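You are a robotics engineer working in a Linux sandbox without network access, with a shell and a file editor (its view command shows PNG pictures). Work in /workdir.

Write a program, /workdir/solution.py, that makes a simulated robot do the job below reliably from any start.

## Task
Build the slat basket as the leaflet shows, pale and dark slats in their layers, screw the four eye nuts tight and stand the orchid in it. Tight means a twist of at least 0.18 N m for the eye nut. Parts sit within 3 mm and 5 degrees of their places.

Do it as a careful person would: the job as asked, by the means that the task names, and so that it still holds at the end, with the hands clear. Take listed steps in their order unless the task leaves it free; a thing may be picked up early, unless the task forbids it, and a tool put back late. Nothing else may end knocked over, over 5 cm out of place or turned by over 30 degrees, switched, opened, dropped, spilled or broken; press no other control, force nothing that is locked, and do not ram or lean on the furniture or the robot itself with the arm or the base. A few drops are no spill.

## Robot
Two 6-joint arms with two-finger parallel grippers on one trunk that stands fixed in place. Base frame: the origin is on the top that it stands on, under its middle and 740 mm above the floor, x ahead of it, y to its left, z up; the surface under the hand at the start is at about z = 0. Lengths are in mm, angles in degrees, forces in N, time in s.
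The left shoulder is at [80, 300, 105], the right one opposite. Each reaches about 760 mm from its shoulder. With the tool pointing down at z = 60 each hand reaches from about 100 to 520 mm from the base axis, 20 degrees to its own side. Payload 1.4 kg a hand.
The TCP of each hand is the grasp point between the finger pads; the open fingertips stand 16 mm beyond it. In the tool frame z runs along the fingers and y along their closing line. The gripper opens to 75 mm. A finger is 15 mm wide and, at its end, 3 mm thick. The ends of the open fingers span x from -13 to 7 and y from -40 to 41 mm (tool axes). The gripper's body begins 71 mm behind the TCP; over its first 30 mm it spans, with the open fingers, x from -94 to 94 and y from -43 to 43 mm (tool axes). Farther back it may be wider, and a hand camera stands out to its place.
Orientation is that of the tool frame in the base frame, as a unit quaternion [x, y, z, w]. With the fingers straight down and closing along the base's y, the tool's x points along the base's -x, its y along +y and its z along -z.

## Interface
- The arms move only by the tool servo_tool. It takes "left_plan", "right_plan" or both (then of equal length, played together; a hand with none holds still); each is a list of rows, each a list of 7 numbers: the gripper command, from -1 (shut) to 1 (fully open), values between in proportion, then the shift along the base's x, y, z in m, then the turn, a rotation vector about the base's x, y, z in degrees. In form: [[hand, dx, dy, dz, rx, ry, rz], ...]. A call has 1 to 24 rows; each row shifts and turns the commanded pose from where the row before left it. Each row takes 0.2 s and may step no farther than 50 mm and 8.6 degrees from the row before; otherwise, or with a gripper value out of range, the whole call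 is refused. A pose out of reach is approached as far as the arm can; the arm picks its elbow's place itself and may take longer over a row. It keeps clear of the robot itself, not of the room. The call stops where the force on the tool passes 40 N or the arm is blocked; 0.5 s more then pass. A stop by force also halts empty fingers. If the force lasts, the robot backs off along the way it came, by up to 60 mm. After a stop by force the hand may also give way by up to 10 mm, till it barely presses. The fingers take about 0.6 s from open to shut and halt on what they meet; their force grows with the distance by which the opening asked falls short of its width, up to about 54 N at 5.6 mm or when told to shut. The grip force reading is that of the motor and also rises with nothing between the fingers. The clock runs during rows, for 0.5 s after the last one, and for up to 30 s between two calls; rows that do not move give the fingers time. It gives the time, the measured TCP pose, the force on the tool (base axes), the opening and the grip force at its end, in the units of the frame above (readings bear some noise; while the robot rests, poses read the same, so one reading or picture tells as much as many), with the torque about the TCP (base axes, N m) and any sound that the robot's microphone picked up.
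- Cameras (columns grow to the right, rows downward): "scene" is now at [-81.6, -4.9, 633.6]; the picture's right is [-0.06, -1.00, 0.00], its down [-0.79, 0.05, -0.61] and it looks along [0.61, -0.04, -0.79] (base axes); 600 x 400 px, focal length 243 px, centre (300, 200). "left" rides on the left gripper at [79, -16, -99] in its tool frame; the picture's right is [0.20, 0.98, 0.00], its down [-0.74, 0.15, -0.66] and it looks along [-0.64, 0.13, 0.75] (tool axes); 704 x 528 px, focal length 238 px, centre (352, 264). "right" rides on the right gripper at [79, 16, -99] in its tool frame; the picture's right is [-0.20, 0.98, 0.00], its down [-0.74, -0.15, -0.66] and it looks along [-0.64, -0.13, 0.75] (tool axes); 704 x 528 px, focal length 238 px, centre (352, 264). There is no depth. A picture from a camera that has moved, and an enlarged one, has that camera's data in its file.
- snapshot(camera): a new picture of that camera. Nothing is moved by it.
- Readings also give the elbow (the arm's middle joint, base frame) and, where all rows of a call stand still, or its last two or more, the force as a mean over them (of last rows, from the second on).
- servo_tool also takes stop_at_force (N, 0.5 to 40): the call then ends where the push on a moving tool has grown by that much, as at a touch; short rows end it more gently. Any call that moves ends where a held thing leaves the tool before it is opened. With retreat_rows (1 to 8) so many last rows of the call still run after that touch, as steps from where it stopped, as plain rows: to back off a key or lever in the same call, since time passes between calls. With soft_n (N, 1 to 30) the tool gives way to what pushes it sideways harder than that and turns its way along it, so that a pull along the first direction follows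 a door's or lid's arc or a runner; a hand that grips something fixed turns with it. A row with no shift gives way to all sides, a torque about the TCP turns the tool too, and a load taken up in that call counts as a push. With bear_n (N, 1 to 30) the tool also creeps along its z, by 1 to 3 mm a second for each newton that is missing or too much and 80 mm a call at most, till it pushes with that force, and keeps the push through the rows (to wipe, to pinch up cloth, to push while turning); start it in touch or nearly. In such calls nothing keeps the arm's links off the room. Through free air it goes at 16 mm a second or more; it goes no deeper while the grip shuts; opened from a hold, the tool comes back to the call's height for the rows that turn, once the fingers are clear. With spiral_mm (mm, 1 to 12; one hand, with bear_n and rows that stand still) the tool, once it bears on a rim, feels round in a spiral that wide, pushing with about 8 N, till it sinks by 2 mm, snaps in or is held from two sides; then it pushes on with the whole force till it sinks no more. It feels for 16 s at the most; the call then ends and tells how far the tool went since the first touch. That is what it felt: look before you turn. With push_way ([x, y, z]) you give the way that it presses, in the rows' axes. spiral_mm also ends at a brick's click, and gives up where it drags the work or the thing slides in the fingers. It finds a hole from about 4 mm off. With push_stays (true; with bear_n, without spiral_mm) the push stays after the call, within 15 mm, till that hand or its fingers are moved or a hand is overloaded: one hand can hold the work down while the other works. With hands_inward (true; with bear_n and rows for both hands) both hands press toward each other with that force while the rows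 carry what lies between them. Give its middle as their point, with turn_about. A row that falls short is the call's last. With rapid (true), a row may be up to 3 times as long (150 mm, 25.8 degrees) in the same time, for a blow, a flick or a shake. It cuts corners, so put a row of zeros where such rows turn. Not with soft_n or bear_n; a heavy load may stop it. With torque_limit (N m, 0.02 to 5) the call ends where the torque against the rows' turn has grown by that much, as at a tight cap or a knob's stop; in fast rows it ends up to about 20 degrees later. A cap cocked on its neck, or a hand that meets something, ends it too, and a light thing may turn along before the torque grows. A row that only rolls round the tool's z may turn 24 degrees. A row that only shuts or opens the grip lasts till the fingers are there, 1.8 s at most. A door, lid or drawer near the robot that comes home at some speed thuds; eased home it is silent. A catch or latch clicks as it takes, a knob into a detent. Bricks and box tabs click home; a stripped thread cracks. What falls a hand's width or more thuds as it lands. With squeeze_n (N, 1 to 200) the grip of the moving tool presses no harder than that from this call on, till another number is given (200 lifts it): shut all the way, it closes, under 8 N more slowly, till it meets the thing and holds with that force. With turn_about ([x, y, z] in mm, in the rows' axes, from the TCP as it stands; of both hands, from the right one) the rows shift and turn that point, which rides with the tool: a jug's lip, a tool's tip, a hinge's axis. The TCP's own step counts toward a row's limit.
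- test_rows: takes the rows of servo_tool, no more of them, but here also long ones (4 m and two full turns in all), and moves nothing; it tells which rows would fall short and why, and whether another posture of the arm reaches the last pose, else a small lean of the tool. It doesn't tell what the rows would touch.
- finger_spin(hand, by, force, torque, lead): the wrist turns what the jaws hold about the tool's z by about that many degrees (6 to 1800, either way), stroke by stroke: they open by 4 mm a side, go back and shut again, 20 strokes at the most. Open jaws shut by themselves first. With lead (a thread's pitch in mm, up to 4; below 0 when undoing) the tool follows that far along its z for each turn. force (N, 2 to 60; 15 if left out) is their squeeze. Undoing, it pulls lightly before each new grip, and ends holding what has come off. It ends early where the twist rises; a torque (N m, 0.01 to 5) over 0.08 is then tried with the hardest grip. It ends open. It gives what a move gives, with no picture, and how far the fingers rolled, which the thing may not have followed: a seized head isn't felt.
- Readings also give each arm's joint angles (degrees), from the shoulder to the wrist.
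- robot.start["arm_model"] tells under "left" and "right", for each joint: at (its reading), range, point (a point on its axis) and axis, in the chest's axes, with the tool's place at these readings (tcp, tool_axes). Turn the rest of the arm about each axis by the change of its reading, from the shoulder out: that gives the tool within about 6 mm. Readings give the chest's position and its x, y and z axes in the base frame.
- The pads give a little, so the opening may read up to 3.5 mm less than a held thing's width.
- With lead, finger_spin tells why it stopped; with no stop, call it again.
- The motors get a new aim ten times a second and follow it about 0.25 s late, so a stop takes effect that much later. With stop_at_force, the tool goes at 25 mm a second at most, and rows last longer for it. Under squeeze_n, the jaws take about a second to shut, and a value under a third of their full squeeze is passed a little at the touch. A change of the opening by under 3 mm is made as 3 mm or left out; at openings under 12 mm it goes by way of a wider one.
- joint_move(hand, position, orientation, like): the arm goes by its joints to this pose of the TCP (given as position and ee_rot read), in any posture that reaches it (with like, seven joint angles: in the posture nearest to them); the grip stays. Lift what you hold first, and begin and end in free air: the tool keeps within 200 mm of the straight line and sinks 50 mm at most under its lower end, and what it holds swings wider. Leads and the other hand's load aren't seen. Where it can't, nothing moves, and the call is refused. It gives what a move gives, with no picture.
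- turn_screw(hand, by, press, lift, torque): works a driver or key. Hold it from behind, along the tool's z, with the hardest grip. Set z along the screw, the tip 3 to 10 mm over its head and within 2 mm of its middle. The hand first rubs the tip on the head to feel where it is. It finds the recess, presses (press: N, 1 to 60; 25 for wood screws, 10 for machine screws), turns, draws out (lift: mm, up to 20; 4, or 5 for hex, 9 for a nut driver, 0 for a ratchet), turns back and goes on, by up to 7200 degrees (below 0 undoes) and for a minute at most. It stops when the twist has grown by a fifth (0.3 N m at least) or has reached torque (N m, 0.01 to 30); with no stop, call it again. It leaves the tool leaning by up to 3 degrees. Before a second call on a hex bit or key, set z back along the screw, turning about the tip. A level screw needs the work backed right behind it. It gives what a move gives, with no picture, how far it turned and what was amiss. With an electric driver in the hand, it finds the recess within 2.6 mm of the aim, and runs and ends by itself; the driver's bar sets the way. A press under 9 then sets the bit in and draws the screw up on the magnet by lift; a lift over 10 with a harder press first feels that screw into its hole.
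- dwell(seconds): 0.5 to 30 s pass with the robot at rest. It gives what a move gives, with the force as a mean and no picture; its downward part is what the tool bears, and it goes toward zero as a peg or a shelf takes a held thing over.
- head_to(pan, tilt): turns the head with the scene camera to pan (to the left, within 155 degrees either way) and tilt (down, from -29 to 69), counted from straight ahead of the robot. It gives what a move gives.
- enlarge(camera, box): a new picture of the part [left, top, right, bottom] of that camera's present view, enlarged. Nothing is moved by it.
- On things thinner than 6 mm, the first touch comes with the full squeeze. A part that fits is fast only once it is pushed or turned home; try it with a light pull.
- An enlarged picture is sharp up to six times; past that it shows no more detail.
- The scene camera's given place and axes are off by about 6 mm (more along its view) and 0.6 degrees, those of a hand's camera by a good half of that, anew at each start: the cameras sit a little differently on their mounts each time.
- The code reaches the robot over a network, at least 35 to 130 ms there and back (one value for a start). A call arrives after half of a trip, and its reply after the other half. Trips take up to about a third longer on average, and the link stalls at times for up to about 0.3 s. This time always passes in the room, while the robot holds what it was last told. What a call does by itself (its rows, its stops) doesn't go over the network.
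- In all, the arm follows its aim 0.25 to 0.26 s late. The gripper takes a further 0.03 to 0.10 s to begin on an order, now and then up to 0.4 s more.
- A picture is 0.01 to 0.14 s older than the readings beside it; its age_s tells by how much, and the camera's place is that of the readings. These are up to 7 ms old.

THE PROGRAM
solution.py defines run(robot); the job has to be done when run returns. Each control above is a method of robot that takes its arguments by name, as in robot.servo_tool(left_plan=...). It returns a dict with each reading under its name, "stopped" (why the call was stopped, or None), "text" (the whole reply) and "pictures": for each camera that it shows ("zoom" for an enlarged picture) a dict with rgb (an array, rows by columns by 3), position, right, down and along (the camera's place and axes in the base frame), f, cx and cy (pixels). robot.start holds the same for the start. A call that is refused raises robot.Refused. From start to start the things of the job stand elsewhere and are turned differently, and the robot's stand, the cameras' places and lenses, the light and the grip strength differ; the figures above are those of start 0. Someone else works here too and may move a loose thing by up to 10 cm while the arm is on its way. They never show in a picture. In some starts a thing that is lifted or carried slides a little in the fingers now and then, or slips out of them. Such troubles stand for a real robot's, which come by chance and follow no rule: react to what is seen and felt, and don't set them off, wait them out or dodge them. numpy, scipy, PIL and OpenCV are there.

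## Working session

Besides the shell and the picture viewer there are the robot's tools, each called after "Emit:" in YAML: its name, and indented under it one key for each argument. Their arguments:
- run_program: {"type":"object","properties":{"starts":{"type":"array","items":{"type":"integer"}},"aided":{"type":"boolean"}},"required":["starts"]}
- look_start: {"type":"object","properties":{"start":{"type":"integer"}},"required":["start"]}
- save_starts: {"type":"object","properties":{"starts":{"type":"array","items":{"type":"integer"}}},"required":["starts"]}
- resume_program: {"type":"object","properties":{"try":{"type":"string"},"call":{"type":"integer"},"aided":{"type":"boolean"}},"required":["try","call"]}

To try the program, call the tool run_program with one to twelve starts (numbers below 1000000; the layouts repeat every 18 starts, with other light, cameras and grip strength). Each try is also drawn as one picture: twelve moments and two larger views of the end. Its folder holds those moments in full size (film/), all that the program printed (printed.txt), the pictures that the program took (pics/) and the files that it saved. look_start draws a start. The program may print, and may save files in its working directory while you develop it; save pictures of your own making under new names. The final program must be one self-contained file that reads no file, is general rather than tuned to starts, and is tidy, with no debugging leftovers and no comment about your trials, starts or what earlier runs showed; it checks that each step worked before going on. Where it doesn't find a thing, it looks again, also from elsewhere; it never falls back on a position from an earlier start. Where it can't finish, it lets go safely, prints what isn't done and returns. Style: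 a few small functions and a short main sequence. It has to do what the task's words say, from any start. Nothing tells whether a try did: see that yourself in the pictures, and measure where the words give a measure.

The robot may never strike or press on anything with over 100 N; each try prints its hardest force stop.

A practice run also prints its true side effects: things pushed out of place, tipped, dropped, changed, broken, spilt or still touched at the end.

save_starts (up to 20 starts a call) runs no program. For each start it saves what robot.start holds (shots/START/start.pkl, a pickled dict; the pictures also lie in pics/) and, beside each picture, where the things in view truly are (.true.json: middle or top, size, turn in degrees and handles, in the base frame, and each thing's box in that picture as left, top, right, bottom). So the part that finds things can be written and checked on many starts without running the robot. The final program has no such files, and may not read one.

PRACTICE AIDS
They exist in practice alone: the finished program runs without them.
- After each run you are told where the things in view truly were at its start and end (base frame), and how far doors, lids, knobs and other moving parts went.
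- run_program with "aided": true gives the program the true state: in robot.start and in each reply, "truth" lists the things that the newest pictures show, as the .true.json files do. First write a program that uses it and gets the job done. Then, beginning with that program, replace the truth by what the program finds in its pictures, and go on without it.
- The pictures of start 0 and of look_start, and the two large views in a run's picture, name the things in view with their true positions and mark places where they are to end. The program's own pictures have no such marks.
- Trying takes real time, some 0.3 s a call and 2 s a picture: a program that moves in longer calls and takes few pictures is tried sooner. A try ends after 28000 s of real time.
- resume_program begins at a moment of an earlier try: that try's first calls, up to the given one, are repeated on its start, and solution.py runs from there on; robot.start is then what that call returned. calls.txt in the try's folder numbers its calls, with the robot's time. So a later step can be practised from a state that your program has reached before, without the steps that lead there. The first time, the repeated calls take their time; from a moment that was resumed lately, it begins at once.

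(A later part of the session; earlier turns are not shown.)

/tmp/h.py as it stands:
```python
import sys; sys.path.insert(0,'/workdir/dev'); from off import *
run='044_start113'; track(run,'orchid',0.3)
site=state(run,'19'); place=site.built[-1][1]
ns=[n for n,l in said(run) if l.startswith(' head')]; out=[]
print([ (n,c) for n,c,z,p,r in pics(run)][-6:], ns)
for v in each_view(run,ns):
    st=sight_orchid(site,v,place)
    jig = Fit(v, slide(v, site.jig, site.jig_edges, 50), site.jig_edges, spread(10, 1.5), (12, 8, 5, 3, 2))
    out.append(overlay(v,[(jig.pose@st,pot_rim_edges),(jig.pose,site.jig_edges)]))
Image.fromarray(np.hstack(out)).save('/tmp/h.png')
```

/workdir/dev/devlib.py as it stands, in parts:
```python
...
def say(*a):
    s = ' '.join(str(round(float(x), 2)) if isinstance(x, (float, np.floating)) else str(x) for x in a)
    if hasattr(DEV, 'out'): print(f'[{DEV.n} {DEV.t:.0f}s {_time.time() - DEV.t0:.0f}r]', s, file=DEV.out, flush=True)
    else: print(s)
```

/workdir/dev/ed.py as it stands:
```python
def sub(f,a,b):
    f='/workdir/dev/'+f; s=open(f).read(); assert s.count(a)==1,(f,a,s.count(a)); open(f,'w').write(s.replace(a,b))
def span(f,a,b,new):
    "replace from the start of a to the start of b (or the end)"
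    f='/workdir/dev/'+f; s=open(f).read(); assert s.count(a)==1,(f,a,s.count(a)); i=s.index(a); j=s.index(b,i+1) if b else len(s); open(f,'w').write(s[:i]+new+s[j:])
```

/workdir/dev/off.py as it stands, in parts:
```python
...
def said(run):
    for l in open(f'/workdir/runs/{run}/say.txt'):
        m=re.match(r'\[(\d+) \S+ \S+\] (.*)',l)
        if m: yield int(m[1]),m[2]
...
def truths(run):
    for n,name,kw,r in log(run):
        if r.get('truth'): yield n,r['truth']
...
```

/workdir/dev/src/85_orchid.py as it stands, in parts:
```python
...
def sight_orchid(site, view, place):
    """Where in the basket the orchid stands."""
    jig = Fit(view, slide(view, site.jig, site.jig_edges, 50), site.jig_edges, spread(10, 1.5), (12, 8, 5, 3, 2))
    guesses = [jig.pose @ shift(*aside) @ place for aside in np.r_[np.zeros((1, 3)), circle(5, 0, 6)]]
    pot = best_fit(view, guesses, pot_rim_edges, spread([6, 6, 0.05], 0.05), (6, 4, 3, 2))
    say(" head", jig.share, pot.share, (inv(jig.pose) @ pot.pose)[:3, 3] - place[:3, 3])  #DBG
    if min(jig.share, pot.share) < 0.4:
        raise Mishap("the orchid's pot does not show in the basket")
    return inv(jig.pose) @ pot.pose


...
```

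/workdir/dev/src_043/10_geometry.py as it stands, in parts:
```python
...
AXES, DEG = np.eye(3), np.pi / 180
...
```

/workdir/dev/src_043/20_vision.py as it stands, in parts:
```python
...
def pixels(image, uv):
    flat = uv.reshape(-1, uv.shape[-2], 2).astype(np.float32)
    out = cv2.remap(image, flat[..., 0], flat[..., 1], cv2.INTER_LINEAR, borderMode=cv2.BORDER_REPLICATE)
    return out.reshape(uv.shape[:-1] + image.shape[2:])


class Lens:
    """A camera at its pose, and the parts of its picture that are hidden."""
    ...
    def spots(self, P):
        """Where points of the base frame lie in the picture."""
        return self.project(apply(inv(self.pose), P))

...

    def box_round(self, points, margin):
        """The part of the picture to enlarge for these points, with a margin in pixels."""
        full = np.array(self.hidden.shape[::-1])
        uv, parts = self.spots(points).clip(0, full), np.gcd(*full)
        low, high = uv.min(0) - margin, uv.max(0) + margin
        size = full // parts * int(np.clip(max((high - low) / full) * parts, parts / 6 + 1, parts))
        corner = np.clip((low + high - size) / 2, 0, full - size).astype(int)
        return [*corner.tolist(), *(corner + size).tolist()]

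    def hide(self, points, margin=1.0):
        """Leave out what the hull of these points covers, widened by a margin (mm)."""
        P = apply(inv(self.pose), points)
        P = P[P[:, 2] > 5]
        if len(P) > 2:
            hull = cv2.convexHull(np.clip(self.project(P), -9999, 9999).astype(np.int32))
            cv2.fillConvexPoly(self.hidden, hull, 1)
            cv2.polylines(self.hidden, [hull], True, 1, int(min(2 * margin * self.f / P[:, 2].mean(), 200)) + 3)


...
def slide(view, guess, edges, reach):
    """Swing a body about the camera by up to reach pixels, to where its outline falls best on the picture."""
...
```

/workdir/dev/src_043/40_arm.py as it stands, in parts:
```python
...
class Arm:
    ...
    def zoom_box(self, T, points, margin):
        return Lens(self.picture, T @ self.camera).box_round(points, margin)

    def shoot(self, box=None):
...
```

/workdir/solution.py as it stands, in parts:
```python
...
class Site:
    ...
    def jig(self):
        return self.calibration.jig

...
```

View /tmp/h.png

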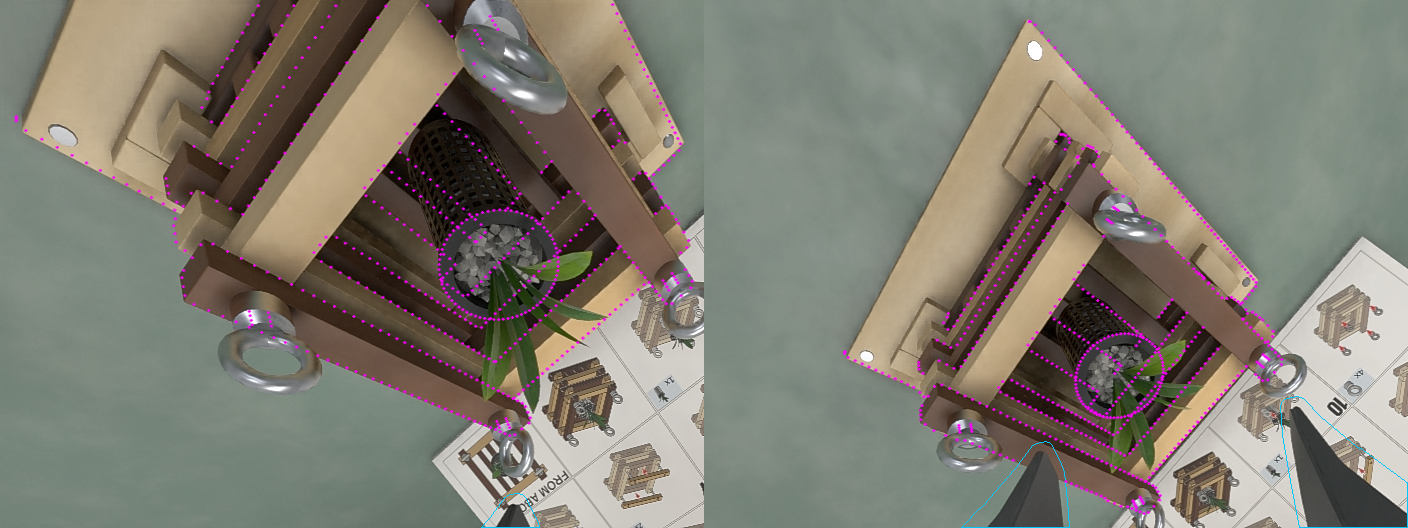

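```bash
cd /workdir/dev; cat > /tmp/e.py <<'E'
from ed import *
sub('src/85_orchid.py','if min(jig.share, pot.share) < 0.4:','if jig.share < 0.3 or pot.share < 0.4:')
sub('src/85_orchid.py','slide(view, site.jig, site.jig_edges, 50)','slide(view, site.jig, site.jig_edges, 24)')
span('src/20_vision.py','    def box_round','    def hide','')
sub('src/40_arm.py','''        return Lens(self.picture, T @ self.camera).box_round(points, margin)
''','''        """The part of the picture to enlarge for these points, with a margin in pixels."""
        full = np.array(self.picture["rgb"].shape[1::-1])
        uv, parts = Lens(self.picture, T @ self.camera).spots(points).clip(0, full), np.gcd(*full)
        low, high = uv.min(0) - margin, uv.max(0) + margin
        size = full // parts * int(np.clip(max((high - low) / full) * parts, parts / 6 + 1, parts))
        corner = np.clip((low + high - size) / 2, 0, full - size).astype(int)
        return [*corner.tolist(), *(corner + size).tolist()]
''')
E
PYTHONPATH=. python3 /tmp/e.py; diff -r src src_040 | grep -v '^---' | cut -c1-150 | head -150; python3 /tmp/h.py | tail -2; python3 mk.py /tmp/main_wrong.py; tail -6 ../solution.py
```

```text
diff -r src/20_vision.py src_040/20_vision.py
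15,16c15,16
<     """The hue of the table, which is the greenest large thing in the near part of a picture."""
<     hue = chroma(rgb, 1.5).reshape(-1, 2)
>     """The hue of the table, which is the greenest large thing under a hand."""
>     hue = chroma(rgb, 1.5)[:220].reshape(-1, 2)
diff -r src/30_things.py src_040/30_things.py
19c19
< POT_FOOT, POT_WAIST, POT_RIM, POT_HEIGHT, ORCHID_HEIGHT = 22.3, 23.5, 26.8, 72.0, 146.0
> POT_FOOT, POT_WAIST, POT_HEIGHT, ORCHID_HEIGHT = 22.3, 23.5, 72.0, 146.0
35,40d34
< 
< 
< def pot_rim_edges(view, X):
<     """The pot's rim from above, where with the gravel it makes a grey disc."""
<     out = circle(1, 0, 72)
<     return plain_outline(view, X, np.stack([circle(POT_RIM, POT_HEIGHT, 72), np.cross(AXES[2], out), out], 1), GREY)
diff -r src/40_arm.py src_040/40_arm.py
28c28
<         self.tint, self.mount = table_hue(self.picture["rgb"][:220]), inv(self.read()) @ given_pose(self.picture)
>         self.tint, self.mount = table_hue(self.picture["rgb"]), inv(self.read()) @ given_pose(self.picture)
89,91c89,91
<         """The part of the picture to enlarge for these points, with a margin in pixels."""
<         full = np.array(self.picture["rgb"].shape[1::-1])
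<         uv, parts = Lens(self.picture, T @ self.camera).spots(points).clip(0, full), np.gcd(*full)
>         """The part of the picture that holds these points, with a margin in pixels."""
>         h, w = self.picture["rgb"].shape[:2]
>         uv = Lens(self.picture, T @ self.camera).spots(points).clip(0, [w, h])
93,94c93,94
<         size = full // parts * int(np.clip(max((high - low) / full) * parts, parts / 6 + 1, parts))
<         corner = np.clip((low + high - size) / 2, 0, full - size).astype(int)
>         size = np.array([4, 3]) * int(np.clip(max((high - low) / [4, 3]), w / 24 + 1, w / 4))
>         corner = np.clip((low + high - size) / 2, 0, [w, h] - size).astype(int)
diff -r src/50_site.py src_040/50_site.py
191,192c191
<     wrist = min(81, 85 + arm.errors[3])
<     return DEG * np.array([-SIDE[arm.hand] * azimuth, lift, 180 - lift - wrist - tilt, wrist, 90, 0])
>     return DEG * np.array([-SIDE[arm.hand] * azimuth, lift, 99 - tilt - lift, 81, 90, 0])
258c257
<         q = posture(arm, SIDE[arm.hand] * azimuth, -15, 20)
>         q = np.r_[-azimuth * DEG, PARKED[1:]]
diff -r src/60_survey.py src_040/60_survey.py
51,52c51,52
< def vantages(site, arm):
<     """Some postures that stay near the shoulder and well above the bench, and show the jig."""
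> def calibration_postures(site, arm, count):
>     """Postures that differ widely, stay near the shoulder and well above the bench, and show the jig."""
63,68c63
<     return options
< 
< 
< def calibration_postures(site, arm, count):
<     """Vantages that differ widely."""
<     options, chosen = vantages(site, arm), [arm.joints()]
>     chosen = [arm.joints()]
diff -r src/70_handling.py src_040/70_handling.py
343,347d342
< def seat_in_hand(tool, T, off):
<     """A thing's pose in a hand that has shut this far off the pose T; along their closing line the jaws centre it."""
<     return shift(*-off @ T[:3, :3] * [1, 0, 1]) @ inv(tool)
< 
< 
364c359,360
<     site.move, arm.held, arm.held_width = move, (thing.kind, seat_in_hand(grip.tool, T, off)), width
>     seat = shift(*-off @ T[:3, :3] * [1, 0, 1]) @ inv(grip.tool)
>     site.move, arm.held, arm.held_width = move, (thing.kind, seat), width
diff -r src/85_orchid.py src_040/85_orchid.py
5,17d4
< def drawn_back(T):
<     """Where the open hand is clear of the leaves, for a tool pose on the pot."""
<     return shift(z=10) @ T @ shift(z=-75)
< 
< 
< def set_orchid_down(arm, place, seat):
<     T = place @ inv(seat)
<     arm.arrive(shift(z=6) @ T, 0.8, [seat[:3, 3]], 5)
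<     arm.straight(shift(z=-1) @ T, 1.5)
<     say(" orchid", (inv(place) @ arm.where() @ seat)[:3, 3], arm.value("contact_force"))  #DBG
<     let_go(arm, OPEN, drawn_back(T))
< 
< 
19a7,9
>     def tool(height):
>         return basket @ shift(z=height) @ place @ way.turn @ inv(arm.held[1])
> 
22a13
>     arm, way, place = move.arm, move.give, inv(site.jig) @ move.target.pose
24,31c15,23
<     arm, seat, place = move.arm, move.arm.held[1], inv(site.jig) @ move.target.pose @ move.give.turn
<     T = sight_basket(site, arm) @ place @ inv(seat)
<     arm.arrive(shift(z=115) @ T, 2.0, tries=2)
<     arm.straight(shift(z=25) @ T, 6.0, stop_at_force=20)
<     sighted = sight_basket(site, arm) @ place
<     sighted = shift(*DEV.wrong) @ sighted  #DBG
<     set_orchid_down(arm, sighted, seat)
<     leaves_shown = ORCHID.by_leaves(arm.look(), sighted)[1]
>     basket = sight_basket(site, arm)
>     arm.arrive(tool(115), 2.0, tries=2)
>     arm.straight(tool(25), 6.0, stop_at_force=20)
>     basket, foot = sight_basket(site, arm), apply(arm.held[1], [[0, 0, 0]])
>     arm.arrive(tool(6), 0.8, foot, 5)
>     arm.straight(tool(-1), 1.5)
>     say(" orchid", apply(inv(basket) @ arm.where(), foot), arm.value("contact_force"))  #DBG
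>     let_go(arm, OPEN, tool(10) @ shift(z=-75))
>     leaves_shown = ORCHID.by_leaves(arm.look(), basket @ place)[1]
36,82d27
< 
< 
< def look_into_basket(site, arm, place):
<     """A view of the basket from as steeply above the pot as the hand's camera gets."""
<     rim = apply(site.jig @ place, circle(POT_RIM + 10, POT_HEIGHT, 8))
< 
<     def steepness(q):
<         lens = arm.lens(arm.fk(q), OPEN)
<         return lens.shows(lens.spots(rim)).all() * unit(lens.pose[:3, 3] - rim.mean(0))[2]
< 
<     travel(site, arm, max(vantages(site, arm), key=steepness))
<     return arm.look(apply(site.jig, JIG_HULL))
< 
< 
< def sight_orchid(site, view, place):
<     """Where in the basket the orchid stands."""
<     jig = Fit(view, slide(view, site.jig, site.jig_edges, 24), site.jig_edges, spread(10, 1.5), (12, 8, 5, 3, 2))
<     guesses = [jig.pose @ shift(*aside) @ place for aside in np.r_[np.zeros((1, 3)), circle(5, 0, 6)]]
<     pot = best_fit(view, guesses, pot_rim_edges, spread([6, 6, 0.05], 0.05), (6, 4, 3, 2))
<     say(" head", jig.share, pot.share, (inv(jig.pose) @ pot.pose)[:3, 3] - place[:3, 3])  #DBG
<     if jig.share < 0.3 or pot.share < 0.4:
<         raise Mishap("the orchid's pot does not show in the basket")
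<     return inv(jig.pose) @ pot.pose
< 
< 
< def shift_orchid(site, arm, stands, place):
<     """Take the standing orchid once more, and move it by just as much as it is off its place."""
<     tool = site.move.grip.tool
<     travel(site, arm, arm.ik(drawn_back(site.jig @ stands @ tool)))
<     basket = sight_basket(site, arm)
<     T = basket @ stands @ tool
<     off = arm.settle(T, 4.0)
<     say(" again", off)  #DBG
<     if np.linalg.norm(off) > 4 or abs(arm.set_jaws(0.0) - site.move.grip.width) > 2.2:
<         raise Mishap("the orchid could not be gripped in the basket")
<     set_orchid_down(arm, basket @ place, seat_in_hand(tool, T, off))
< 
< 
< def centre_orchid(site):
<     """The held pot's distance is hard to judge, so see from above where it has come to stand."""
<     arm, place = site.move.arm, site.built[-1][1]
<     for within in (1.8, 2.0, 2.3, 2.6):
<         stands = sight_orchid(site, look_into_basket(site, arm, place), place)
<         if apart(stands, place) < within:
 head 0.46 0.62 [4.05 5.31 0.  ]
 head 0.52 0.61 [0.45 0.61 0.  ]
2383 lines

def run(robot):
    robot = DEV.wrap(robot)
    a = 1000 * float(robot.start["left_position"][0] + robot.start["pictures"]["scene"]["position"][0])
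    DEV.wrong = (3.5 * np.cos(a), 3.5 * np.sin(a), 0)
    work(Site(robot), job())
```

```bash
cd /workdir/dev; cp src_040/20_vision.py src_040/40_arm.py src/; python3 /tmp/h.py | tail -2; python3 mk.py /tmp/main_wrong.py
```

```text
 head 0.46 0.62 [4.05 5.31 0.  ]
 head 0.52 0.61 [0.45 0.61 0.  ]
2383 lines
```

Emit:
run_program:
  starts: [2017,2018,2019,2020,2022,2023,2024,2025,2026,2027,2030,2031]
  aided: true

```text
start 2017: the program ran to its end; ended at 2595 s after 1222 calls; force stops 0; side effects: none; picture: runs/045_start2017/film.png
truly, at the start (base frame, mm): pale slat middle [531.0, 204.0, 7.0], turned -87.0 degrees; pale slat middle [310.0, 37.0, 7.0], turned -10.0 degrees; pale slat middle [218.0, 139.0, 7.0], turned -5.0 degrees; pale slat middle [290.0, 91.0, 7.0], turned 1.0 degrees; dark slat middle [249.0, -279.0, 7.0], turned -22.0 degrees; dark slat middle [517.0, -356.0, 7.0], turned 94.0 degrees; dark slat middle [308.0, -351.0, 7.0], turned -2.0 degrees; dark slat middle [235.0, -408.0, 7.0], turned -168.0 degrees; pale slat middle [327.0, 272.0, 7.0], turned 2.0 degrees; pale slat middle [480.0, 312.0, 7.0], turned -83.0 degrees; pale slat middle [470.0, 117.0, 7.0], turned -84.0 degrees; pale slat middle [389.0, 398.0, 7.0], turned -63.0 degrees; dark slat middle [339.0, -464.0, 7.0], turned 3.0 degrees; dark slat middle [316.0, -566.0, 7.0], turned 144.0 degrees; basket orchid middle [450.0, -543.0, 72.0], turned -100.0 degrees; eye nut middle [661.0, -402.0, 7.0], turned -93.0 degrees
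truly, at the end (base frame, mm): pale slat middle [317.0, -105.0, 100.0], turned -91.0 degrees; pale slat middle [378.0, -168.0, 30.0], turned -1.0 degrees; pale slat middle [441.0, -106.0, 44.0], turned 89.0 degrees; pale slat middle [379.0, -43.0, 30.0], turned -1.0 degrees; dark slat middle [380.0, -44.0, 114.0], turned -1.0 degrees; dark slat middle [378.0, -168.0, 114.0], turned 179.0 degrees; dark slat middle [380.0, -44.0, 58.0], turned -1.0 degrees; dark slat middle [376.0, -168.0, 58.0], turned 179.0 degrees; pale slat middle [377.0, -168.0, 86.0], turned 179.0 degrees; pale slat middle [380.0, -43.0, 86.0], turned -1.0 degrees; pale slat middle [317.0, -103.0, 44.0], turned -91.0 degrees; pale slat middle [440.0, -105.0, 100.0], turned -90.0 degrees; dark slat middle [440.0, -106.0, 72.0], turned 89.0 degrees; dark slat middle [316.0, -105.0, 72.0], turned -91.0 degrees; basket orchid middle [380.0, -102.0, 108.0], turned 89.0 degrees; eye nut middle [439.0, -168.0, 140.0], turned -92.0 degrees
Trouble: the right arm was stopped: stopped in row 6 (right hand): the held thing left the tool; the commanded pose is now the measured one

start 2018: the program ran to its end; ended at 2610 s after 1269 calls; force stops 0; side effects: none; picture: runs/045_start2018/film.png
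truly, at the start (base frame, mm): pale slat middle [311.0, -17.0, 7.0], turned 0.0 degrees; pale slat middle [282.0, 68.0, 7.0], turned 2.0 degrees; pale slat middle [307.0, 105.0, 7.0], turned 0.0 degrees; pale slat middle [307.0, 359.0, 7.0], turned 40.0 degrees; dark slat middle [266.0, -298.0, 7.0], turned -9.0 degrees; dark slat middle [310.0, -368.0, 7.0], turned 3.0 degrees; dark slat middle [348.0, -418.0, 7.0], turned 3.0 degrees; dark slat middle [343.0, -468.0, 7.0], turned 1.0 degrees; pale slat middle [267.0, 193.0, 7.0], turned -13.0 degrees; pale slat middle [239.0, 261.0, 7.0], turned -3.0 degrees; pale slat middle [421.0, 97.0, 7.0], turned -92.0 degrees; pale slat middle [473.0, 99.0, 7.0], turned -98.0 degrees; dark slat middle [295.0, -511.0, 7.0], turned -3.0 degrees; dark slat middle [594.0, -549.0, 7.0], turned 93.0 degrees; basket orchid middle [492.0, -514.0, 72.0], turned -10.0 degrees; eye nut middle [247.0, -139.0, 7.0], turned -81.0 degrees
truly, at the end (base frame, mm): pale slat middle [377.0, -218.0, 30.0], turned -1.0 degrees; pale slat middle [379.0, -93.0, 30.0], turned -1.0 degrees; pale slat middle [440.0, -156.0, 44.0], turned -91.0 degrees; pale slat middle [380.0, -92.0, 86.0], turned -1.0 degrees; dark slat middle [377.0, -218.0, 58.0], turned -1.0 degrees; dark slat middle [379.0, -94.0, 58.0], turned -1.0 degrees; dark slat middle [317.0, -155.0, 72.0], turned 89.0 degrees; dark slat middle [377.0, -218.0, 114.0], turned -1.0 degrees; pale slat middle [377.0, -217.0, 86.0], turned 180.0 degrees; pale slat middle [316.0, -153.0, 100.0], turned -90.0 degrees; pale slat middle [317.0, -153.0, 44.0], turned -91.0 degrees; pale slat middle [439.0, -156.0, 100.0], turned -91.0 degrees; dark slat middle [439.0, -156.0, 72.0],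 turned 89.0 degrees; dark slat middle [379.0, -93.0, 114.0], turned 180.0 degrees; basket orchid middle [378.0, -152.0, 108.0], turned 91.0 degrees; eye nut middle [317.0, -92.0, 140.0], turned -157.0 degrees
Trouble: no eye nut was found

start 2019: the program ran to its end; ended at 2344 s after 1128 calls; force stops 0; side effects: none; picture: runs/045_start2019/film.png
truly, at the start (base frame, mm): pale slat middle [244.0, -59.0, 7.0], turned 13.0 degrees; pale slat middle [228.0, 3.0, 7.0], turned -179.0 degrees; pale slat middle [316.0, 40.0, 7.0], turned 0.0 degrees; pale slat middle [308.0, 83.0, 7.0], turned -4.0 degrees; dark slat middle [283.0, -359.0, 7.0], turned 5.0 degrees; dark slat middle [309.0, -413.0, 7.0], turned 4.0 degrees; dark slat middle [307.0, -464.0, 7.0], turned 7.0 degrees; dark slat middle [303.0, -514.0, 7.0], turned -3.0 degrees; pale slat middle [193.0, 145.0, 7.0], turned -5.0 degrees; pale slat middle [256.0, 265.0, 7.0], turned 176.0 degrees; pale slat middle [438.0, 64.0, 7.0], turned 94.0 degrees; pale slat middle [519.0, -30.0, 7.0], turned -91.0 degrees; dark slat middle [270.0, -646.0, 7.0], turned -32.0 degrees; dark slat middle [437.0, -404.0, 7.0], turned 103.0 degrees; basket orchid middle [472.0, -681.0, 72.0], turned -26.0 degrees; eye nut middle [208.0, -307.0, 7.0], turned -114.0 degrees
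truly, at the end (base frame, mm): pale slat middle [376.0, -267.0, 30.0], turned -1.0 degrees; pale slat middle [378.0, -143.0, 30.0], turned 178.0 degrees; pale slat middle [379.0, -143.0, 86.0], turned -1.0 degrees; pale slat middle [316.0, -204.0, 44.0], turned 89.0 degrees; dark slat middle [376.0, -267.0, 58.0], turned -1.0 degrees; dark slat middle [378.0, -144.0, 58.0], turned -1.0 degrees; dark slat middle [439.0, -206.0, 72.0], turned 89.0 degrees; dark slat middle [316.0, -204.0, 72.0], turned 89.0 degrees; pale slat middle [440.0, -207.0, 44.0], turned 89.0 degrees; pale slat middle [440.0, -207.0, 100.0], turned 89.0 degrees; pale slat middle [376.0, -267.0, 86.0], turned -2.0 degrees; pale slat middle [316.0, -204.0, 100.0], turned -92.0 degrees; dark slat middle [376.0, -267.0, 114.0], turned -1.0 degrees; dark slat middle [380.0, -143.0, 114.0], turned 179.0 degrees; basket orchid middle [378.0, -201.0, 108.0], turned 92.0 degrees; eye nut middle [317.0, -142.0, 140.0], turned -162.0 degrees

start 2020: the program ran to its end; ended at 2802 s after 1300 calls; force stops 0; side effects: none; picture: runs/045_start2020/film.png
truly, at the start (base frame, mm): pale slat middle [287.0, -42.0, 7.0], turned 0.0 degrees; pale slat middle [208.0, 16.0, 7.0], turned 5.0 degrees; pale slat middle [444.0, 165.0, 7.0], turned 101.0 degrees; pale slat middle [299.0, 98.0, 7.0], turned -3.0 degrees; dark slat middle [282.0, -328.0, 7.0], turned -9.0 degrees; dark slat middle [271.0, -394.0, 7.0], turned -5.0 degrees; dark slat middle [301.0, -444.0, 7.0], turned 2.0 degrees; dark slat middle [260.0, -506.0, 7.0], turned 1.0 degrees; pale slat middle [323.0, 184.0, 7.0], turned -16.0 degrees; pale slat middle [118.0, 137.0, 7.0], turned -21.0 degrees; pale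 slat middle [353.0, -87.0, 7.0], turned -1.0 degrees; pale slat middle [508.0, 66.0, 7.0], turned -83.0 degrees; dark slat middle [206.0, -655.0, 7.0], turned -64.0 degrees; dark slat middle [424.0, -494.0, 7.0], turned 100.0 degrees; basket orchid middle [566.0, -604.0, 72.0], turned -79.0 degrees; eye nut middle [406.0, -678.0, 7.0], turned -16.0 degrees
truly, at the end (base frame, mm): pale slat middle [379.0, -143.0, 30.0], turned -1.0 degrees; pale slat middle [440.0, -207.0, 44.0], turned 89.0 degrees; pale slat middle [317.0, -203.0, 100.0], turned 89.0 degrees; pale slat middle [316.0, -205.0, 44.0], turned 89.0 degrees; dark slat middle [440.0, -206.0, 72.0], turned 89.0 degrees; dark slat middle [379.0, -144.0, 114.0], turned -1.0 degrees; dark slat middle [379.0, -144.0, 58.0], turned -1.0 degrees; dark slat middle [376.0, -268.0, 58.0], turned -1.0 degrees; pale slat middle [379.0, -143.0, 86.0], turned 179.0 degrees; pale slat middle [377.0, -268.0, 86.0], turned 179.0 degrees; pale slat middle [377.0, -268.0, 30.0], turned -1.0 degrees; pale slat middle [440.0, -207.0, 100.0], turned -91.0 degrees; dark slat middle [317.0, -205.0, 72.0], turned 89.0 degrees; dark slat middle [377.0, -266.0, 114.0], turned 179.0 degrees; basket orchid middle [379.0, -200.0, 108.0], turned 91.0 degrees; eye nut middle [439.0, -268.0, 140.0], turned 95.0 degrees
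Trouble: the orchid could not be gripped in the basket
Trouble: the orchid could not be gripped in the basket

start 2022: the program ran to its end; ended at 2353 s after 1155 calls; force stops 0; side effects: none; picture: runs/045_start2022/film.png
truly, at the start (base frame, mm): pale slat middle [258.0, 35.0, 7.0], turned -165.0 degrees; pale slat middle [318.0, 120.0, 7.0], turned 18.0 degrees; pale slat middle [327.0, 199.0, 7.0], turned 6.0 degrees; dark slat middle [296.0, -275.0, 7.0], turned -3.0 degrees; dark slat middle [323.0, -317.0, 7.0], turned 0.0 degrees; dark slat middle [247.0, -371.0, 7.0], turned -7.0 degrees; dark slat middle [321.0, -469.0, 7.0], turned -155.0 degrees; pale slat middle [465.0, 303.0, 7.0], turned -145.0 degrees; pale slat middle [256.0, 386.0, 7.0], turned -101.0 degrees; pale slat middle [447.0, 101.0, 7.0], turned -84.0 degrees; pale slat middle [494.0, 127.0, 7.0], turned -88.0 degrees; dark slat middle [360.0, -557.0, 7.0], turned -7.0 degrees; dark slat middle [449.0, -361.0, 7.0], turned -88.0 degrees; basket orchid middle [558.0, -535.0, 72.0], turned -43.0 degrees; eye nut middle [378.0, -623.0, 7.0], turned -91.0 degrees; eye nut middle [503.0, -318.0, 7.0], turned 130.0 degrees
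truly, at the end (base frame, mm): pale slat middle [440.0, -105.0, 44.0], turned 89.0 degrees; pale slat middle [377.0, -168.0, 30.0], turned 179.0 degrees; pale slat middle [380.0, -44.0, 30.0], turned -1.0 degrees; pale slat middle [378.0, -168.0, 86.0], turned -1.0 degrees; dark slat middle [377.0, -168.0, 58.0], turned -1.0 degrees; dark slat middle [379.0, -44.0, 58.0], turned -1.0 degrees; dark slat middle [379.0, -43.0, 114.0], turned -2.0 degrees; dark slat middle [440.0, -107.0, 72.0], turned -91.0 degrees; pale slat middle [316.0, -103.0, 100.0], turned 90.0 degrees; pale slat middle [440.0, -105.0, 100.0], turned 89.0 degrees; pale slat middle [317.0, -103.0, 44.0], turned -91.0 degrees; pale slat middle [380.0, -42.0, 86.0], turned -1.0 degrees; dark slat middle [378.0, -167.0, 114.0], turned -1.0 degrees; dark slat middle [317.0, -105.0, 72.0], turned 89.0 degrees; basket orchid middle [379.0, -101.0, 108.0], turned 89.0 degrees; eye nut middle [317.0, -42.0, 140.0], turned -155.0 degrees
Trouble: the right arm was stopped: stopped in row 6 (right hand): the held thing left the tool; the commanded pose is now the measured one

start 2023: the program ran to its end; ended at 2427 s after 1172 calls; force stops 0; side effects: none; picture: runs/045_start2023/film.png
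truly, at the start (base frame, mm): pale slat middle [333.0, 337.0, 7.0], turned -161.0 degrees; pale slat middle [303.0, 410.0, 7.0], turned -5.0 degrees; pale slat middle [306.0, 465.0, 7.0], turned -2.0 degrees; pale slat middle [323.0, 505.0, 7.0], turned -1.0 degrees; dark slat middle [264.0, 43.0, 7.0], turned -170.0 degrees; dark slat middle [305.0, -22.0, 7.0], turned 3.0 degrees; dark slat middle [311.0, -67.0, 7.0], turned 1.0 degrees; dark slat middle [320.0, -128.0, 7.0], turned 177.0 degrees; pale slat middle [188.0, 582.0, 7.0], turned -13.0 degrees; pale slat middle [164.0, 695.0, 7.0], turned -16.0 degrees; pale slat middle [492.0, 601.0, 7.0], turned 137.0 degrees; pale slat middle [471.0, 380.0, 7.0], turned -71.0 degrees; dark slat middle [164.0, -139.0, 7.0], turned 74.0 degrees; dark slat middle [443.0, -38.0, 7.0], turned -94.0 degrees; basket orchid middle [353.0, -289.0, 72.0], turned 89.0 degrees; eye nut middle [387.0, -171.0, 7.0], turned 160.0 degrees
truly, at the end (base frame, mm): pale slat middle [441.0, 195.0, 44.0], turned 89.0 degrees; pale slat middle [377.0, 134.0, 30.0], turned -1.0 degrees; pale slat middle [380.0, 258.0, 30.0], turned -1.0 degrees; pale slat middle [377.0, 133.0, 86.0], turned -1.0 degrees; dark slat middle [377.0, 134.0, 58.0], turned 179.0 degrees; dark slat middle [379.0, 257.0, 58.0], turned -1.0 degrees; dark slat middle [440.0, 194.0, 72.0], turned -91.0 degrees; dark slat middle [377.0, 133.0, 114.0], turned 179.0 degrees; pale slat middle [316.0, 197.0, 44.0], turned -91.0 degrees; pale slat middle [379.0, 257.0, 86.0], turned 179.0 degrees; pale slat middle [317.0, 197.0, 100.0], turned 89.0 degrees; pale slat middle [440.0, 194.0, 100.0], turned -91.0 degrees; dark slat middle [317.0, 197.0, 72.0], turned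 89.0 degrees; dark slat middle [379.0, 257.0, 114.0], turned -1.0 degrees; basket orchid middle [378.0, 197.0, 108.0], turned 90.0 degrees; eye nut middle [315.0, 134.0, 140.0], turned 146.0 degrees

start 2024: the simulator could not run this start; take another

start 2025: the program ran to its end; ended at 2286 s after 1099 calls; force stops 0; side effects: none; picture: runs/045_start2025/film.png
truly, at the start (base frame, mm): pale slat middle [212.0, -118.0, 7.0], turned 105.0 degrees; pale slat middle [289.0, 51.0, 7.0], turned -26.0 degrees; pale slat middle [298.0, 130.0, 7.0], turned 7.0 degrees; pale slat middle [335.0, 193.0, 7.0], turned -5.0 degrees; dark slat middle [239.0, -234.0, 7.0], turned 0.0 degrees; dark slat middle [280.0, -308.0, 7.0], turned 5.0 degrees; dark slat middle [293.0, -360.0, 7.0], turned -3.0 degrees; dark slat middle [284.0, -400.0, 7.0], turned 2.0 degrees; pale slat middle [425.0, 287.0, 7.0], turned -179.0 degrees; pale slat middle [455.0, 408.0, 7.0], turned 167.0 degrees; pale slat middle [444.0, 127.0, 7.0], turned -91.0 degrees; pale slat middle [491.0, 108.0, 7.0], turned -96.0 degrees; dark slat middle [253.0, -443.0, 7.0], turned 3.0 degrees; dark slat middle [427.0, -336.0, 7.0], turned -86.0 degrees; basket orchid middle [273.0, -564.0, 72.0], turned 111.0 degrees; eye nut middle [416.0, -230.0, 7.0], turned -85.0 degrees
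truly, at the end (base frame, mm): pale slat middle [440.0, -106.0, 44.0], turned 89.0 degrees; pale slat middle [376.0, -168.0, 30.0], turned -1.0 degrees; pale slat middle [379.0, -43.0, 30.0], turned -1.0 degrees; pale slat middle [316.0, -103.0, 44.0], turned -91.0 degrees; dark slat middle [376.0, -168.0, 58.0], turned -1.0 degrees; dark slat middle [377.0, -167.0, 114.0], turned -1.0 degrees; dark slat middle [316.0, -105.0, 72.0], turned 89.0 degrees; dark slat middle [440.0, -107.0, 72.0], turned 89.0 degrees; pale slat middle [439.0, -105.0, 100.0], turned 89.0 degrees; pale slat middle [316.0, -104.0, 100.0], turned 89.0 degrees; pale slat middle [376.0, -168.0, 86.0], turned 179.0 degrees; pale slat middle [379.0, -43.0, 86.0], turned -1.0 degrees; dark slat middle [379.0, -44.0, 58.0], turned -1.0 degrees; dark slat middle [379.0, -44.0, 114.0], turned -1.0 degrees; basket orchid middle [379.0, -108.0, 108.0], turned -88.0 degrees; eye nut middle [315.0, -166.0, 140.0], turned 27.0 degrees

start 2026: the program ran to its end; ended at 2581 s after 1194 calls; force stops 0; side effects: none; picture: runs/045_start2026/film.png
truly, at the start (base frame, mm): pale slat middle [302.0, 56.0, 7.0], turned -1.0 degrees; pale slat middle [254.0, 103.0, 7.0], turned 7.0 degrees; pale slat middle [323.0, 155.0, 7.0], turned -1.0 degrees; pale slat middle [237.0, 246.0, 7.0], turned 13.0 degrees; dark slat middle [322.0, -278.0, 7.0], turned 1.0 degrees; dark slat middle [333.0, -322.0, 7.0], turned 1.0 degrees; dark slat middle [310.0, -366.0, 7.0], turned 2.0 degrees; dark slat middle [285.0, -556.0, 7.0], turned 38.0 degrees; pale slat middle [379.0, 370.0, 7.0], turned 1.0 degrees; pale slat middle [271.0, 314.0, 7.0], turned -10.0 degrees; pale slat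 middle [453.0, 97.0, 7.0], turned -84.0 degrees; pale slat middle [498.0, 96.0, 7.0], turned -92.0 degrees; dark slat middle [323.0, -465.0, 7.0], turned 0.0 degrees; dark slat middle [490.0, -307.0, 7.0], turned -105.0 degrees; basket orchid middle [543.0, -492.0, 72.0], turned 18.0 degrees; eye nut middle [352.0, -422.0, 7.0], turned 16.0 degrees
truly, at the end (base frame, mm): pale slat middle [377.0, -168.0, 30.0], turned -1.0 degrees; pale slat middle [380.0, -43.0, 30.0], turned 0.0 degrees; pale slat middle [317.0, -103.0, 44.0], turned -91.0 degrees; pale slat middle [378.0, -168.0, 86.0], turned 179.0 degrees; dark slat middle [379.0, -44.0, 114.0], turned -1.0 degrees; dark slat middle [380.0, -44.0, 58.0], turned -1.0 degrees; dark slat middle [378.0, -168.0, 58.0], turned -1.0 degrees; dark slat middle [317.0, -105.0, 72.0], turned 89.0 degrees; pale slat middle [317.0, -103.0, 100.0], turned -91.0 degrees; pale slat middle [441.0, -107.0, 100.0], turned -91.0 degrees; pale slat middle [441.0, -105.0, 44.0], turned -91.0 degrees; pale slat middle [380.0, -42.0, 86.0], turned -1.0 degrees; dark slat middle [441.0, -107.0, 72.0], turned 89.0 degrees; dark slat middle [377.0, -168.0, 114.0], turned 179.0 degrees; basket orchid middle [379.0, -102.0, 108.0], turned 91.0 degrees; eye nut middle [317.0, -42.0, 140.0], turned -151.0 degrees

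start 2027: the program ran to its end; ended at 2457 s after 1187 calls; force stops 0; side effects: none; picture: runs/045_start2027/film.png
truly, at the start (base frame, mm): pale slat middle [315.0, 57.0, 7.0], turned -8.0 degrees; pale slat middle [339.0, 102.0, 7.0], turned 0.0 degrees; pale slat middle [312.0, 159.0, 7.0], turned 1.0 degrees; pale slat middle [245.0, 204.0, 7.0], turned -5.0 degrees; dark slat middle [171.0, -156.0, 7.0], turned 28.0 degrees; dark slat middle [318.0, -287.0, 7.0], turned 12.0 degrees; dark slat middle [382.0, -360.0, 7.0], turned -180.0 degrees; dark slat middle [297.0, -433.0, 7.0], turned 9.0 degrees; pale slat middle [451.0, 333.0, 7.0], turned -84.0 degrees; pale slat middle [281.0, 399.0, 7.0], turned -94.0 degrees; pale slat middle [449.0, 101.0, 7.0], turned -87.0 degrees; pale slat middle [517.0, 134.0, 7.0], turned -90.0 degrees; dark slat middle [258.0, -541.0, 7.0], turned 171.0 degrees; dark slat middle [505.0, -538.0, 7.0], turned 174.0 degrees; basket orchid middle [461.0, -460.0, 72.0], turned -80.0 degrees; eye nut middle [503.0, -31.0, 7.0], turned -21.0 degrees
truly, at the end (base frame, mm): pale slat middle [377.0, -168.0, 30.0], turned -1.0 degrees; pale slat middle [379.0, -44.0, 30.0], turned -1.0 degrees; pale slat middle [377.0, -168.0, 86.0], turned -1.0 degrees; pale slat middle [316.0, -104.0, 44.0], turned -91.0 degrees; dark slat middle [377.0, -168.0, 114.0], turned -1.0 degrees; dark slat middle [377.0, -168.0, 58.0], turned -1.0 degrees; dark slat middle [317.0, -105.0, 72.0], turned -91.0 degrees; dark slat middle [380.0, -43.0, 58.0], turned -1.0 degrees; pale slat middle [317.0, -103.0, 100.0], turned -91.0 degrees; pale slat middle [440.0, -106.0, 100.0], turned 89.0 degrees; pale slat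 middle [440.0, -106.0, 44.0], turned -91.0 degrees; pale slat middle [380.0, -42.0, 86.0], turned -1.0 degrees; dark slat middle [441.0, -107.0, 72.0], turned -91.0 degrees; dark slat middle [380.0, -43.0, 114.0], turned 179.0 degrees; basket orchid middle [379.0, -102.0, 108.0], turned 90.0 degrees; eye nut middle [315.0, -166.0, 140.0], turned 21.0 degrees

start 2030: the program ran to its end; ended at 2640 s after 1240 calls; force stops 0; side effects: none; picture: runs/045_start2030/film.png
truly, at the start (base frame, mm): pale slat middle [276.0, 43.0, 7.0], turned 18.0 degrees; pale slat middle [327.0, 112.0, 7.0], turned -2.0 degrees; pale slat middle [322.0, 160.0, 7.0], turned -4.0 degrees; pale slat middle [241.0, 231.0, 7.0], turned -166.0 degrees; dark slat middle [320.0, -239.0, 7.0], turned 7.0 degrees; dark slat middle [236.0, -295.0, 7.0], turned 10.0 degrees; dark slat middle [336.0, -357.0, 7.0], turned -1.0 degrees; dark slat middle [225.0, -409.0, 7.0], turned 12.0 degrees; pale slat middle [479.0, 349.0, 7.0], turned -54.0 degrees; pale slat middle [259.0, 323.0, 7.0], turned -2.0 degrees; pale slat middle [451.0, 135.0, 7.0], turned -92.0 degrees; pale slat middle [507.0, 142.0, 7.0], turned 79.0 degrees; dark slat middle [281.0, -533.0, 7.0], turned -120.0 degrees; dark slat middle [460.0, -332.0, 7.0], turned -76.0 degrees; basket orchid middle [548.0, -388.0, 72.0], turned -168.0 degrees; eye nut middle [482.0, 24.0, 7.0], turned -134.0 degrees
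truly, at the end (base frame, mm): pale slat middle [377.0, -168.0, 30.0], turned -1.0 degrees; pale slat middle [379.0, -43.0, 30.0], turned -1.0 degrees; pale slat middle [439.0, -106.0, 44.0], turned 89.0 degrees; pale slat middle [316.0, -105.0, 100.0], turned 89.0 degrees; dark slat middle [377.0, -167.0, 114.0], turned -1.0 degrees; dark slat middle [316.0, -105.0, 72.0], turned 89.0 degrees; dark slat middle [379.0, -43.0, 58.0], turned -1.0 degrees; dark slat middle [376.0, -168.0, 58.0], turned -1.0 degrees; pale slat middle [377.0, -167.0, 86.0], turned 179.0 degrees; pale slat middle [440.0, -106.0, 100.0], turned -91.0 degrees; pale slat middle [316.0, -103.0, 44.0], turned -90.0 degrees; pale slat middle [378.0, -42.0, 86.0], turned 179.0 degrees; dark slat middle [439.0, -106.0, 72.0], turned 89.0 degrees; dark slat middle [378.0, -43.0, 114.0], turned -1.0 degrees; basket orchid middle [379.0, -106.0, 108.0], turned -89.0 degrees; eye nut middle [440.0, -43.0, 140.0], turned 67.0 degrees
Trouble: the right arm is held up

start 2031: the program ran to its end; ended at 2805 s after 1312 calls; force stops 0; side effects: none; picture: runs/045_start2031/film.png
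truly, at the start (base frame, mm): pale slat middle [273.0, 5.0, 7.0], turned 0.0 degrees; pale slat middle [243.0, 63.0, 7.0], turned -8.0 degrees; pale slat middle [203.0, 136.0, 7.0], turned -174.0 degrees; pale slat middle [144.0, -108.0, 7.0], turned 114.0 degrees; dark slat middle [230.0, -304.0, 7.0], turned 11.0 degrees; dark slat middle [371.0, -636.0, 7.0], turned -97.0 degrees; dark slat middle [287.0, -410.0, 7.0], turned 1.0 degrees; dark slat middle [259.0, -362.0, 7.0], turned 6.0 degrees; pale slat middle [220.0, 211.0, 7.0], turned -11.0 degrees; pale slat middle [240.0, 346.0, 7.0], turned -135.0 degrees; pale slat middle [379.0, 114.0, 7.0], turned -86.0 degrees; pale slat middle [456.0, 167.0, 7.0], turned 104.0 degrees; dark slat middle [140.0, -575.0, 7.0], turned 168.0 degrees; dark slat middle [420.0, -345.0, 7.0], turned -88.0 degrees; basket orchid middle [475.0, -532.0, 72.0], turned -6.0 degrees; eye nut middle [137.0, -472.0, 7.0], turned 45.0 degrees
truly, at the end (base frame, mm): pale slat middle [330.0, -93.0, 30.0], turned -1.0 degrees; pale slat middle [391.0, -157.0, 44.0], turned 89.0 degrees; pale slat middle [267.0, -155.0, 44.0], turned -91.0 degrees; pale slat middle [327.0, -218.0, 30.0], turned -1.0 degrees; dark slat middle [329.0, -94.0, 114.0], turned -1.0 degrees; dark slat middle [391.0, -157.0, 72.0], turned 89.0 degrees; dark slat middle [326.0, -218.0, 58.0], turned -1.0 degrees; dark slat middle [327.0, -217.0, 114.0], turned -1.0 degrees; pale slat middle [390.0, -157.0, 100.0], turned -91.0 degrees; pale slat middle [267.0, -155.0, 100.0], turned 89.0 degrees; pale slat middle [328.0, -218.0, 86.0], turned 179.0 degrees; pale slat middle [329.0, -92.0, 86.0], turned 179.0 degrees; dark slat middle [329.0, -93.0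, 58.0], turned 179.0 degrees; dark slat middle [267.0, -155.0, 72.0], turned 89.0 degrees; basket orchid middle [329.0, -155.0, 108.0], turned 80.0 degrees; eye nut middle [389.0, -218.0, 140.0], turned -90.0 degrees
Trouble: the right arm was stopped: stopped in row 9 (right hand): the held thing left the tool; the commanded pose is now the measured one
```

```bash
cd /workdir; cat > /tmp/h.py <<'E'
import sys; sys.path.insert(0,'/workdir/dev'); from off import *
for r in sorted(glob.glob('/workdir/runs/045_start*')):
    run=os.path.basename(r)
    if not os.path.exists(r+'/say.txt'): continue
    H=[(n,l) for n,l in said(run) if l.startswith(' head')]
    T={}; last={}
    for n,tr in truths(run):
        for k,t in enumerate(tr['things'] if isinstance(tr,dict) else tr):
            if 'orchid' in t['name']: last['o']=t
        sl=[t['centre'] for t in (tr['things'] if isinstance(tr,dict) else tr) if 'slat' in t['name']]
        if len(sl)==14: last['b']=np.mean(sl,0)
        T[n]=dict(last)
    o=[]
    for n,l in H:
        t=T[max(k for k in T if k<=n)]; yaw=[v for k,v in t['o'].items() if 'turn' in k][0]
        c=np.array(t['o']['centre'][:2])-3*np.array([np.cos(yaw*DEG),np.sin(yaw*DEG)])-t['b'][:2]
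        o.append(f"{l[6:]} true {c.round(1)} {yaw}")
    print(run[-4:],' | '.join(o))
E
python3 /tmp/h.py; for s in 2020 2031; do echo == $s; awk '/DONE screw on eye nut 4/{f=1} f' runs/045_start$s/say.txt | grep '^\[' | grep -v "arrive\|saved\|  seen" | cut -c1-190; done
```

```text
== 2020
[1150 2491s 2098r] DONE screw on eye nut 4
[1150 2491s 2100r] move orchid right 1.22 [ 560.67 -593.89] [ 356.85 -393.47    0.  ] [-5.36 73.53] 41.99 50.5 False
[1154 2503s 2106r]  confirm True 0.97 [ 0.13  0.68 -0.54] -0.42
[1157 2510s 2109r]   settle [-0.69  1.14  2.96] [-1.9  0.8  0.3]
[1158 2511s 2110r]   settle [0.81 0.56 1.62] [-0.9 -0.6  0.2]
[1160 2514s 2112r]  pick right [ 1.47  1.11 -0.75] 50.4
[1162 2517s 2115r]  held 1.0 48 [-0.01 -0.16 -0.94 -0.25 -0.65 -0.02]
[1162 2517s 2115r] RESYNC 10.17 1.71
[1166 2527s 2121r]   settle [-0.82 -1.19 -0.1 ] [ 0.  -0.5  0.1]
[1166 2527s 2121r]   settle [-0.82 -1.19 -0.1 ] [ 0.  -0.5  0.1]
[1168 2531s 2123r] move orchid right 3.16 [ 356.85 -393.47] [ 372.73 -201.42   35.8 ] [-4.31 74.16] 35.0 50.5 True
[1172 2541s 2127r]  confirm True 0.97 [-1.03 -0.2  -0.38] -0.38
[1176 2549s 2130r]   settle [-0.58 -0.17  1.77] [0.  0.4 0.7]
[1177 2550s 2131r]   settle [-0.25 -0.05 -0.61] [ 0.5 -0.7  0.4]
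[1178 2552s 2131r]  pick right [-0.25 -0.05 -0.61] 50.4
[1180 2555s 2134r]  held 0.98 48 [ 1.31 -1.33  0.86 -1.15 -0.59  0.06]
[1183 2564s 2140r]  held 0.98 48 [ 0.28 -0.23 -0.17 -0.48 -0.7   0.08]
[1184 2564s 2141r]  sight 0.77 193 [ 0.68  1.47 -1.52 -0.16  0.07 -0.29] 0.78 192 [-0.01 -0.02 -0.01 -0.02  0.   -0.03]
[1188 2574s 2146r]  sight 0.37 289 [0.69 0.45 0.23 0.14 0.14 0.37] 0.35 237 [ 0.1  -0.47 -0.05  0.01  0.01 -1.11]
[1193 2584s 2151r]  orchid [ 0.05 -0.55  0.29] [0.4 0.2 0.5]
[1196 2589s 2153r]  stands 0.81
[1196 2589s 2153r] DONE stand the orchid in the basket
[1199 2598s 2157r]  head 0.44 0.49 [-3.16  2.21  0.  ]
[1202 2606s 2160r]  sight 0.49 408 [-0.68 -1.99  0.7  -0.42  0.05 -0.77] 0.49 363 [ 0.19 -0.24 -0.14 -0.07  0.01 -0.51]
[1203 2611s 2161r]   settle [ 2.15 -0.83 11.66] [-0.8 -0.2  0.3]
[1203 2611s 2161r]   settle [ 2.15 -0.83 11.66] [-0.8 -0.2  0.3]
[1203 2611s 2161r]  again [ 2.15 -0.83 11.66]
[1203 2611s 2161r] TROUBLE the orchid could not be gripped in the basket Traceback (most recent call last):
[1206 2621s 2165r]  head 0.47 0.64 [-3.64  2.97  0.  ]
[1208 2627s 2167r]  sight 0.48 411 [-0.05 -1.87  0.34 -0.32  0.1  -0.57] 0.41 379 [ 0.07 -0.34 -0.17 -0.01  0.   -0.83]
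[1209 2633s 2168r]   settle [ 1.52 -1.31 12.35] [-0.6 -1.2  0.4]
[1209 2633s 2168r]   settle [ 1.52 -1.31 12.35] [-0.6 -1.2  0.4]
[1209 2633s 2168r]  again [ 1.52 -1.31 12.35]
[1209 2633s 2168r] TROUBLE the orchid could not be gripped in the basket Traceback (most recent call last):
[1241 2690s 2189r] RESYNC 10.57 1.38
[1272 2733s 2208r]  head 0.47 0.43 [-2.45  2.39  0.  ]
[1274 2739s 2211r]  sight 0.53 451 [-0.27 -2.14  0.54 -0.55  0.12 -0.94] 0.54 395 [ 0.06 -0.17 -0.07 -0.04  0.   -0.29]
[1275 2745s 2213r]   settle [-1.28 -0.24  2.08] [ 0.2 -0.1  0.4]
[1276 2746s 2213r]   settle [-0.96  0.25 -0.11] [ 0.7 -0.1  0.8]
[1276 2746s 2213r]  again [-0.96  0.25 -0.11]
[1281 2755s 2220r]  orchid [-0.21 -0.37 -0.15] [ 1.5 -0.1  0.5]
[1285 2765s 2225r]  head 0.51 0.58 [2.41 0.37 0.  ]
[1287 2770s 2228r]  sight 0.53 453 [-1.19 -1.87  0.65 -0.44  0.09 -0.92] 0.52 405 [ 0.1  -0.06 -0.09 -0.05  0.   -0.32]
[1288 2776s 2230r]   settle [-1.8  -0.16  1.55] [-0.1 -1.   1. ]
[1289 2777s 2230r]   settle [-0.78  0.14  0.05] [ 0.3 -0.9  0.8]
[1289 2777s 2230r]  again [-0.78  0.14  0.05]
[1294 2786s 2237r]  orchid [ 0.4  -0.37  0.31] [ 0.2 -1.5 -1. ]
[1298 2796s 2243r]  head 0.52 0.61 [0.95 1.89 0.  ]
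[1298 2796s 2243r] DONE centre the orchid
== 2031
[1268 2704s 2148r] DONE screw on eye nut 4
[1268 2704s 2149r] move orchid right 2.38 [ 357.06 -351.65] [ 320.06 -153.97   35.8 ] [-4.6  74.16] 35.0 50.5 True
[1272 2714s 2152r]  confirm True 0.97 [-1.06 -2.01 -0.42] -0.42
[1275 2720s 2154r]   settle [ 0.58 -0.5   1.57] [0.2 0.8 0. ]
[1275 2720s 2154r]   settle [ 0.58 -0.5   1.57] [0.2 0.8 0. ]
[1276 2721s 2154r]  pick right [ 0.58 -0.5   1.57] 50.5
[1278 2724s 2156r]  held 0.98 48 [ 0.55  0.21  0.43 -0.11 -0.94 -0.02]
[1281 2736s 2162r]  held 0.81 48 [ 0.42  0.06 -0.52  0.11 -0.31  0.12]
[1282 2736s 2162r]  sight 0.68 195 [ 0.43  2.26 -2.71  0.13 -0.01 -0.48] 0.68 187 [-0.01  0.04  0.01  0.01 -0.   -0.08]
[1285 2743s 2166r]  sight 0.38 263 [ 1.07 -0.96  0.23 -0.19 -0.03 -0.65] 0.41 230 [-0.03  0.01 -0.05 -0.01 -0.   -0.05]
[1290 2752s 2170r]  orchid [-0.53 -0.24 -0.15] [-1.5  1.   0.1]
[1293 2757s 2171r]  stands 0.83
[1293 2757s 2171r] DONE stand the orchid in the basket
[1295 2763s 2174r]  head 0.41 0.44 [-0.61 -4.18  0.  ]
[1297 2768s 2176r]  sight 0.53 500 [ 0.59 -2.49  0.59 -0.15  0.19 -0.69] 0.51 444 [ 0.13  0.06 -0.12 -0.01  0.01 -0.19]
[1298 2774s 2178r]   settle [-0.12  0.15  0.5 ] [-0.5 -0.8  0.6]
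[1298 2774s 2178r]   settle [-0.12  0.15  0.5 ] [-0.5 -0.8  0.6]
[1298 2774s 2178r]  again [-0.12  0.15  0.5 ]
[1305 2787s 2191r]  orchid [ 3.45 -0.32  8.16] [-1.7 -2.3  9.2]
[1310 2799s 2197r]  head 0.55 0.69 [-0.41 -1.78  0.  ]
[1310 2799s 2197r] DONE centre the orchidTraceback (most recent call last):
  File "/tmp/h.py", line 15, in <module>
    t=T[max(k for k in T if k<=n)]; yaw=[v for k,v in t['o'].items() if 'turn' in k][0]
                                        ~~~~~~~~~~~~~~~~~~~~~~~~~~~~~~~~~~~~~~~~~~~~^^^
IndexError: list index out of range
```

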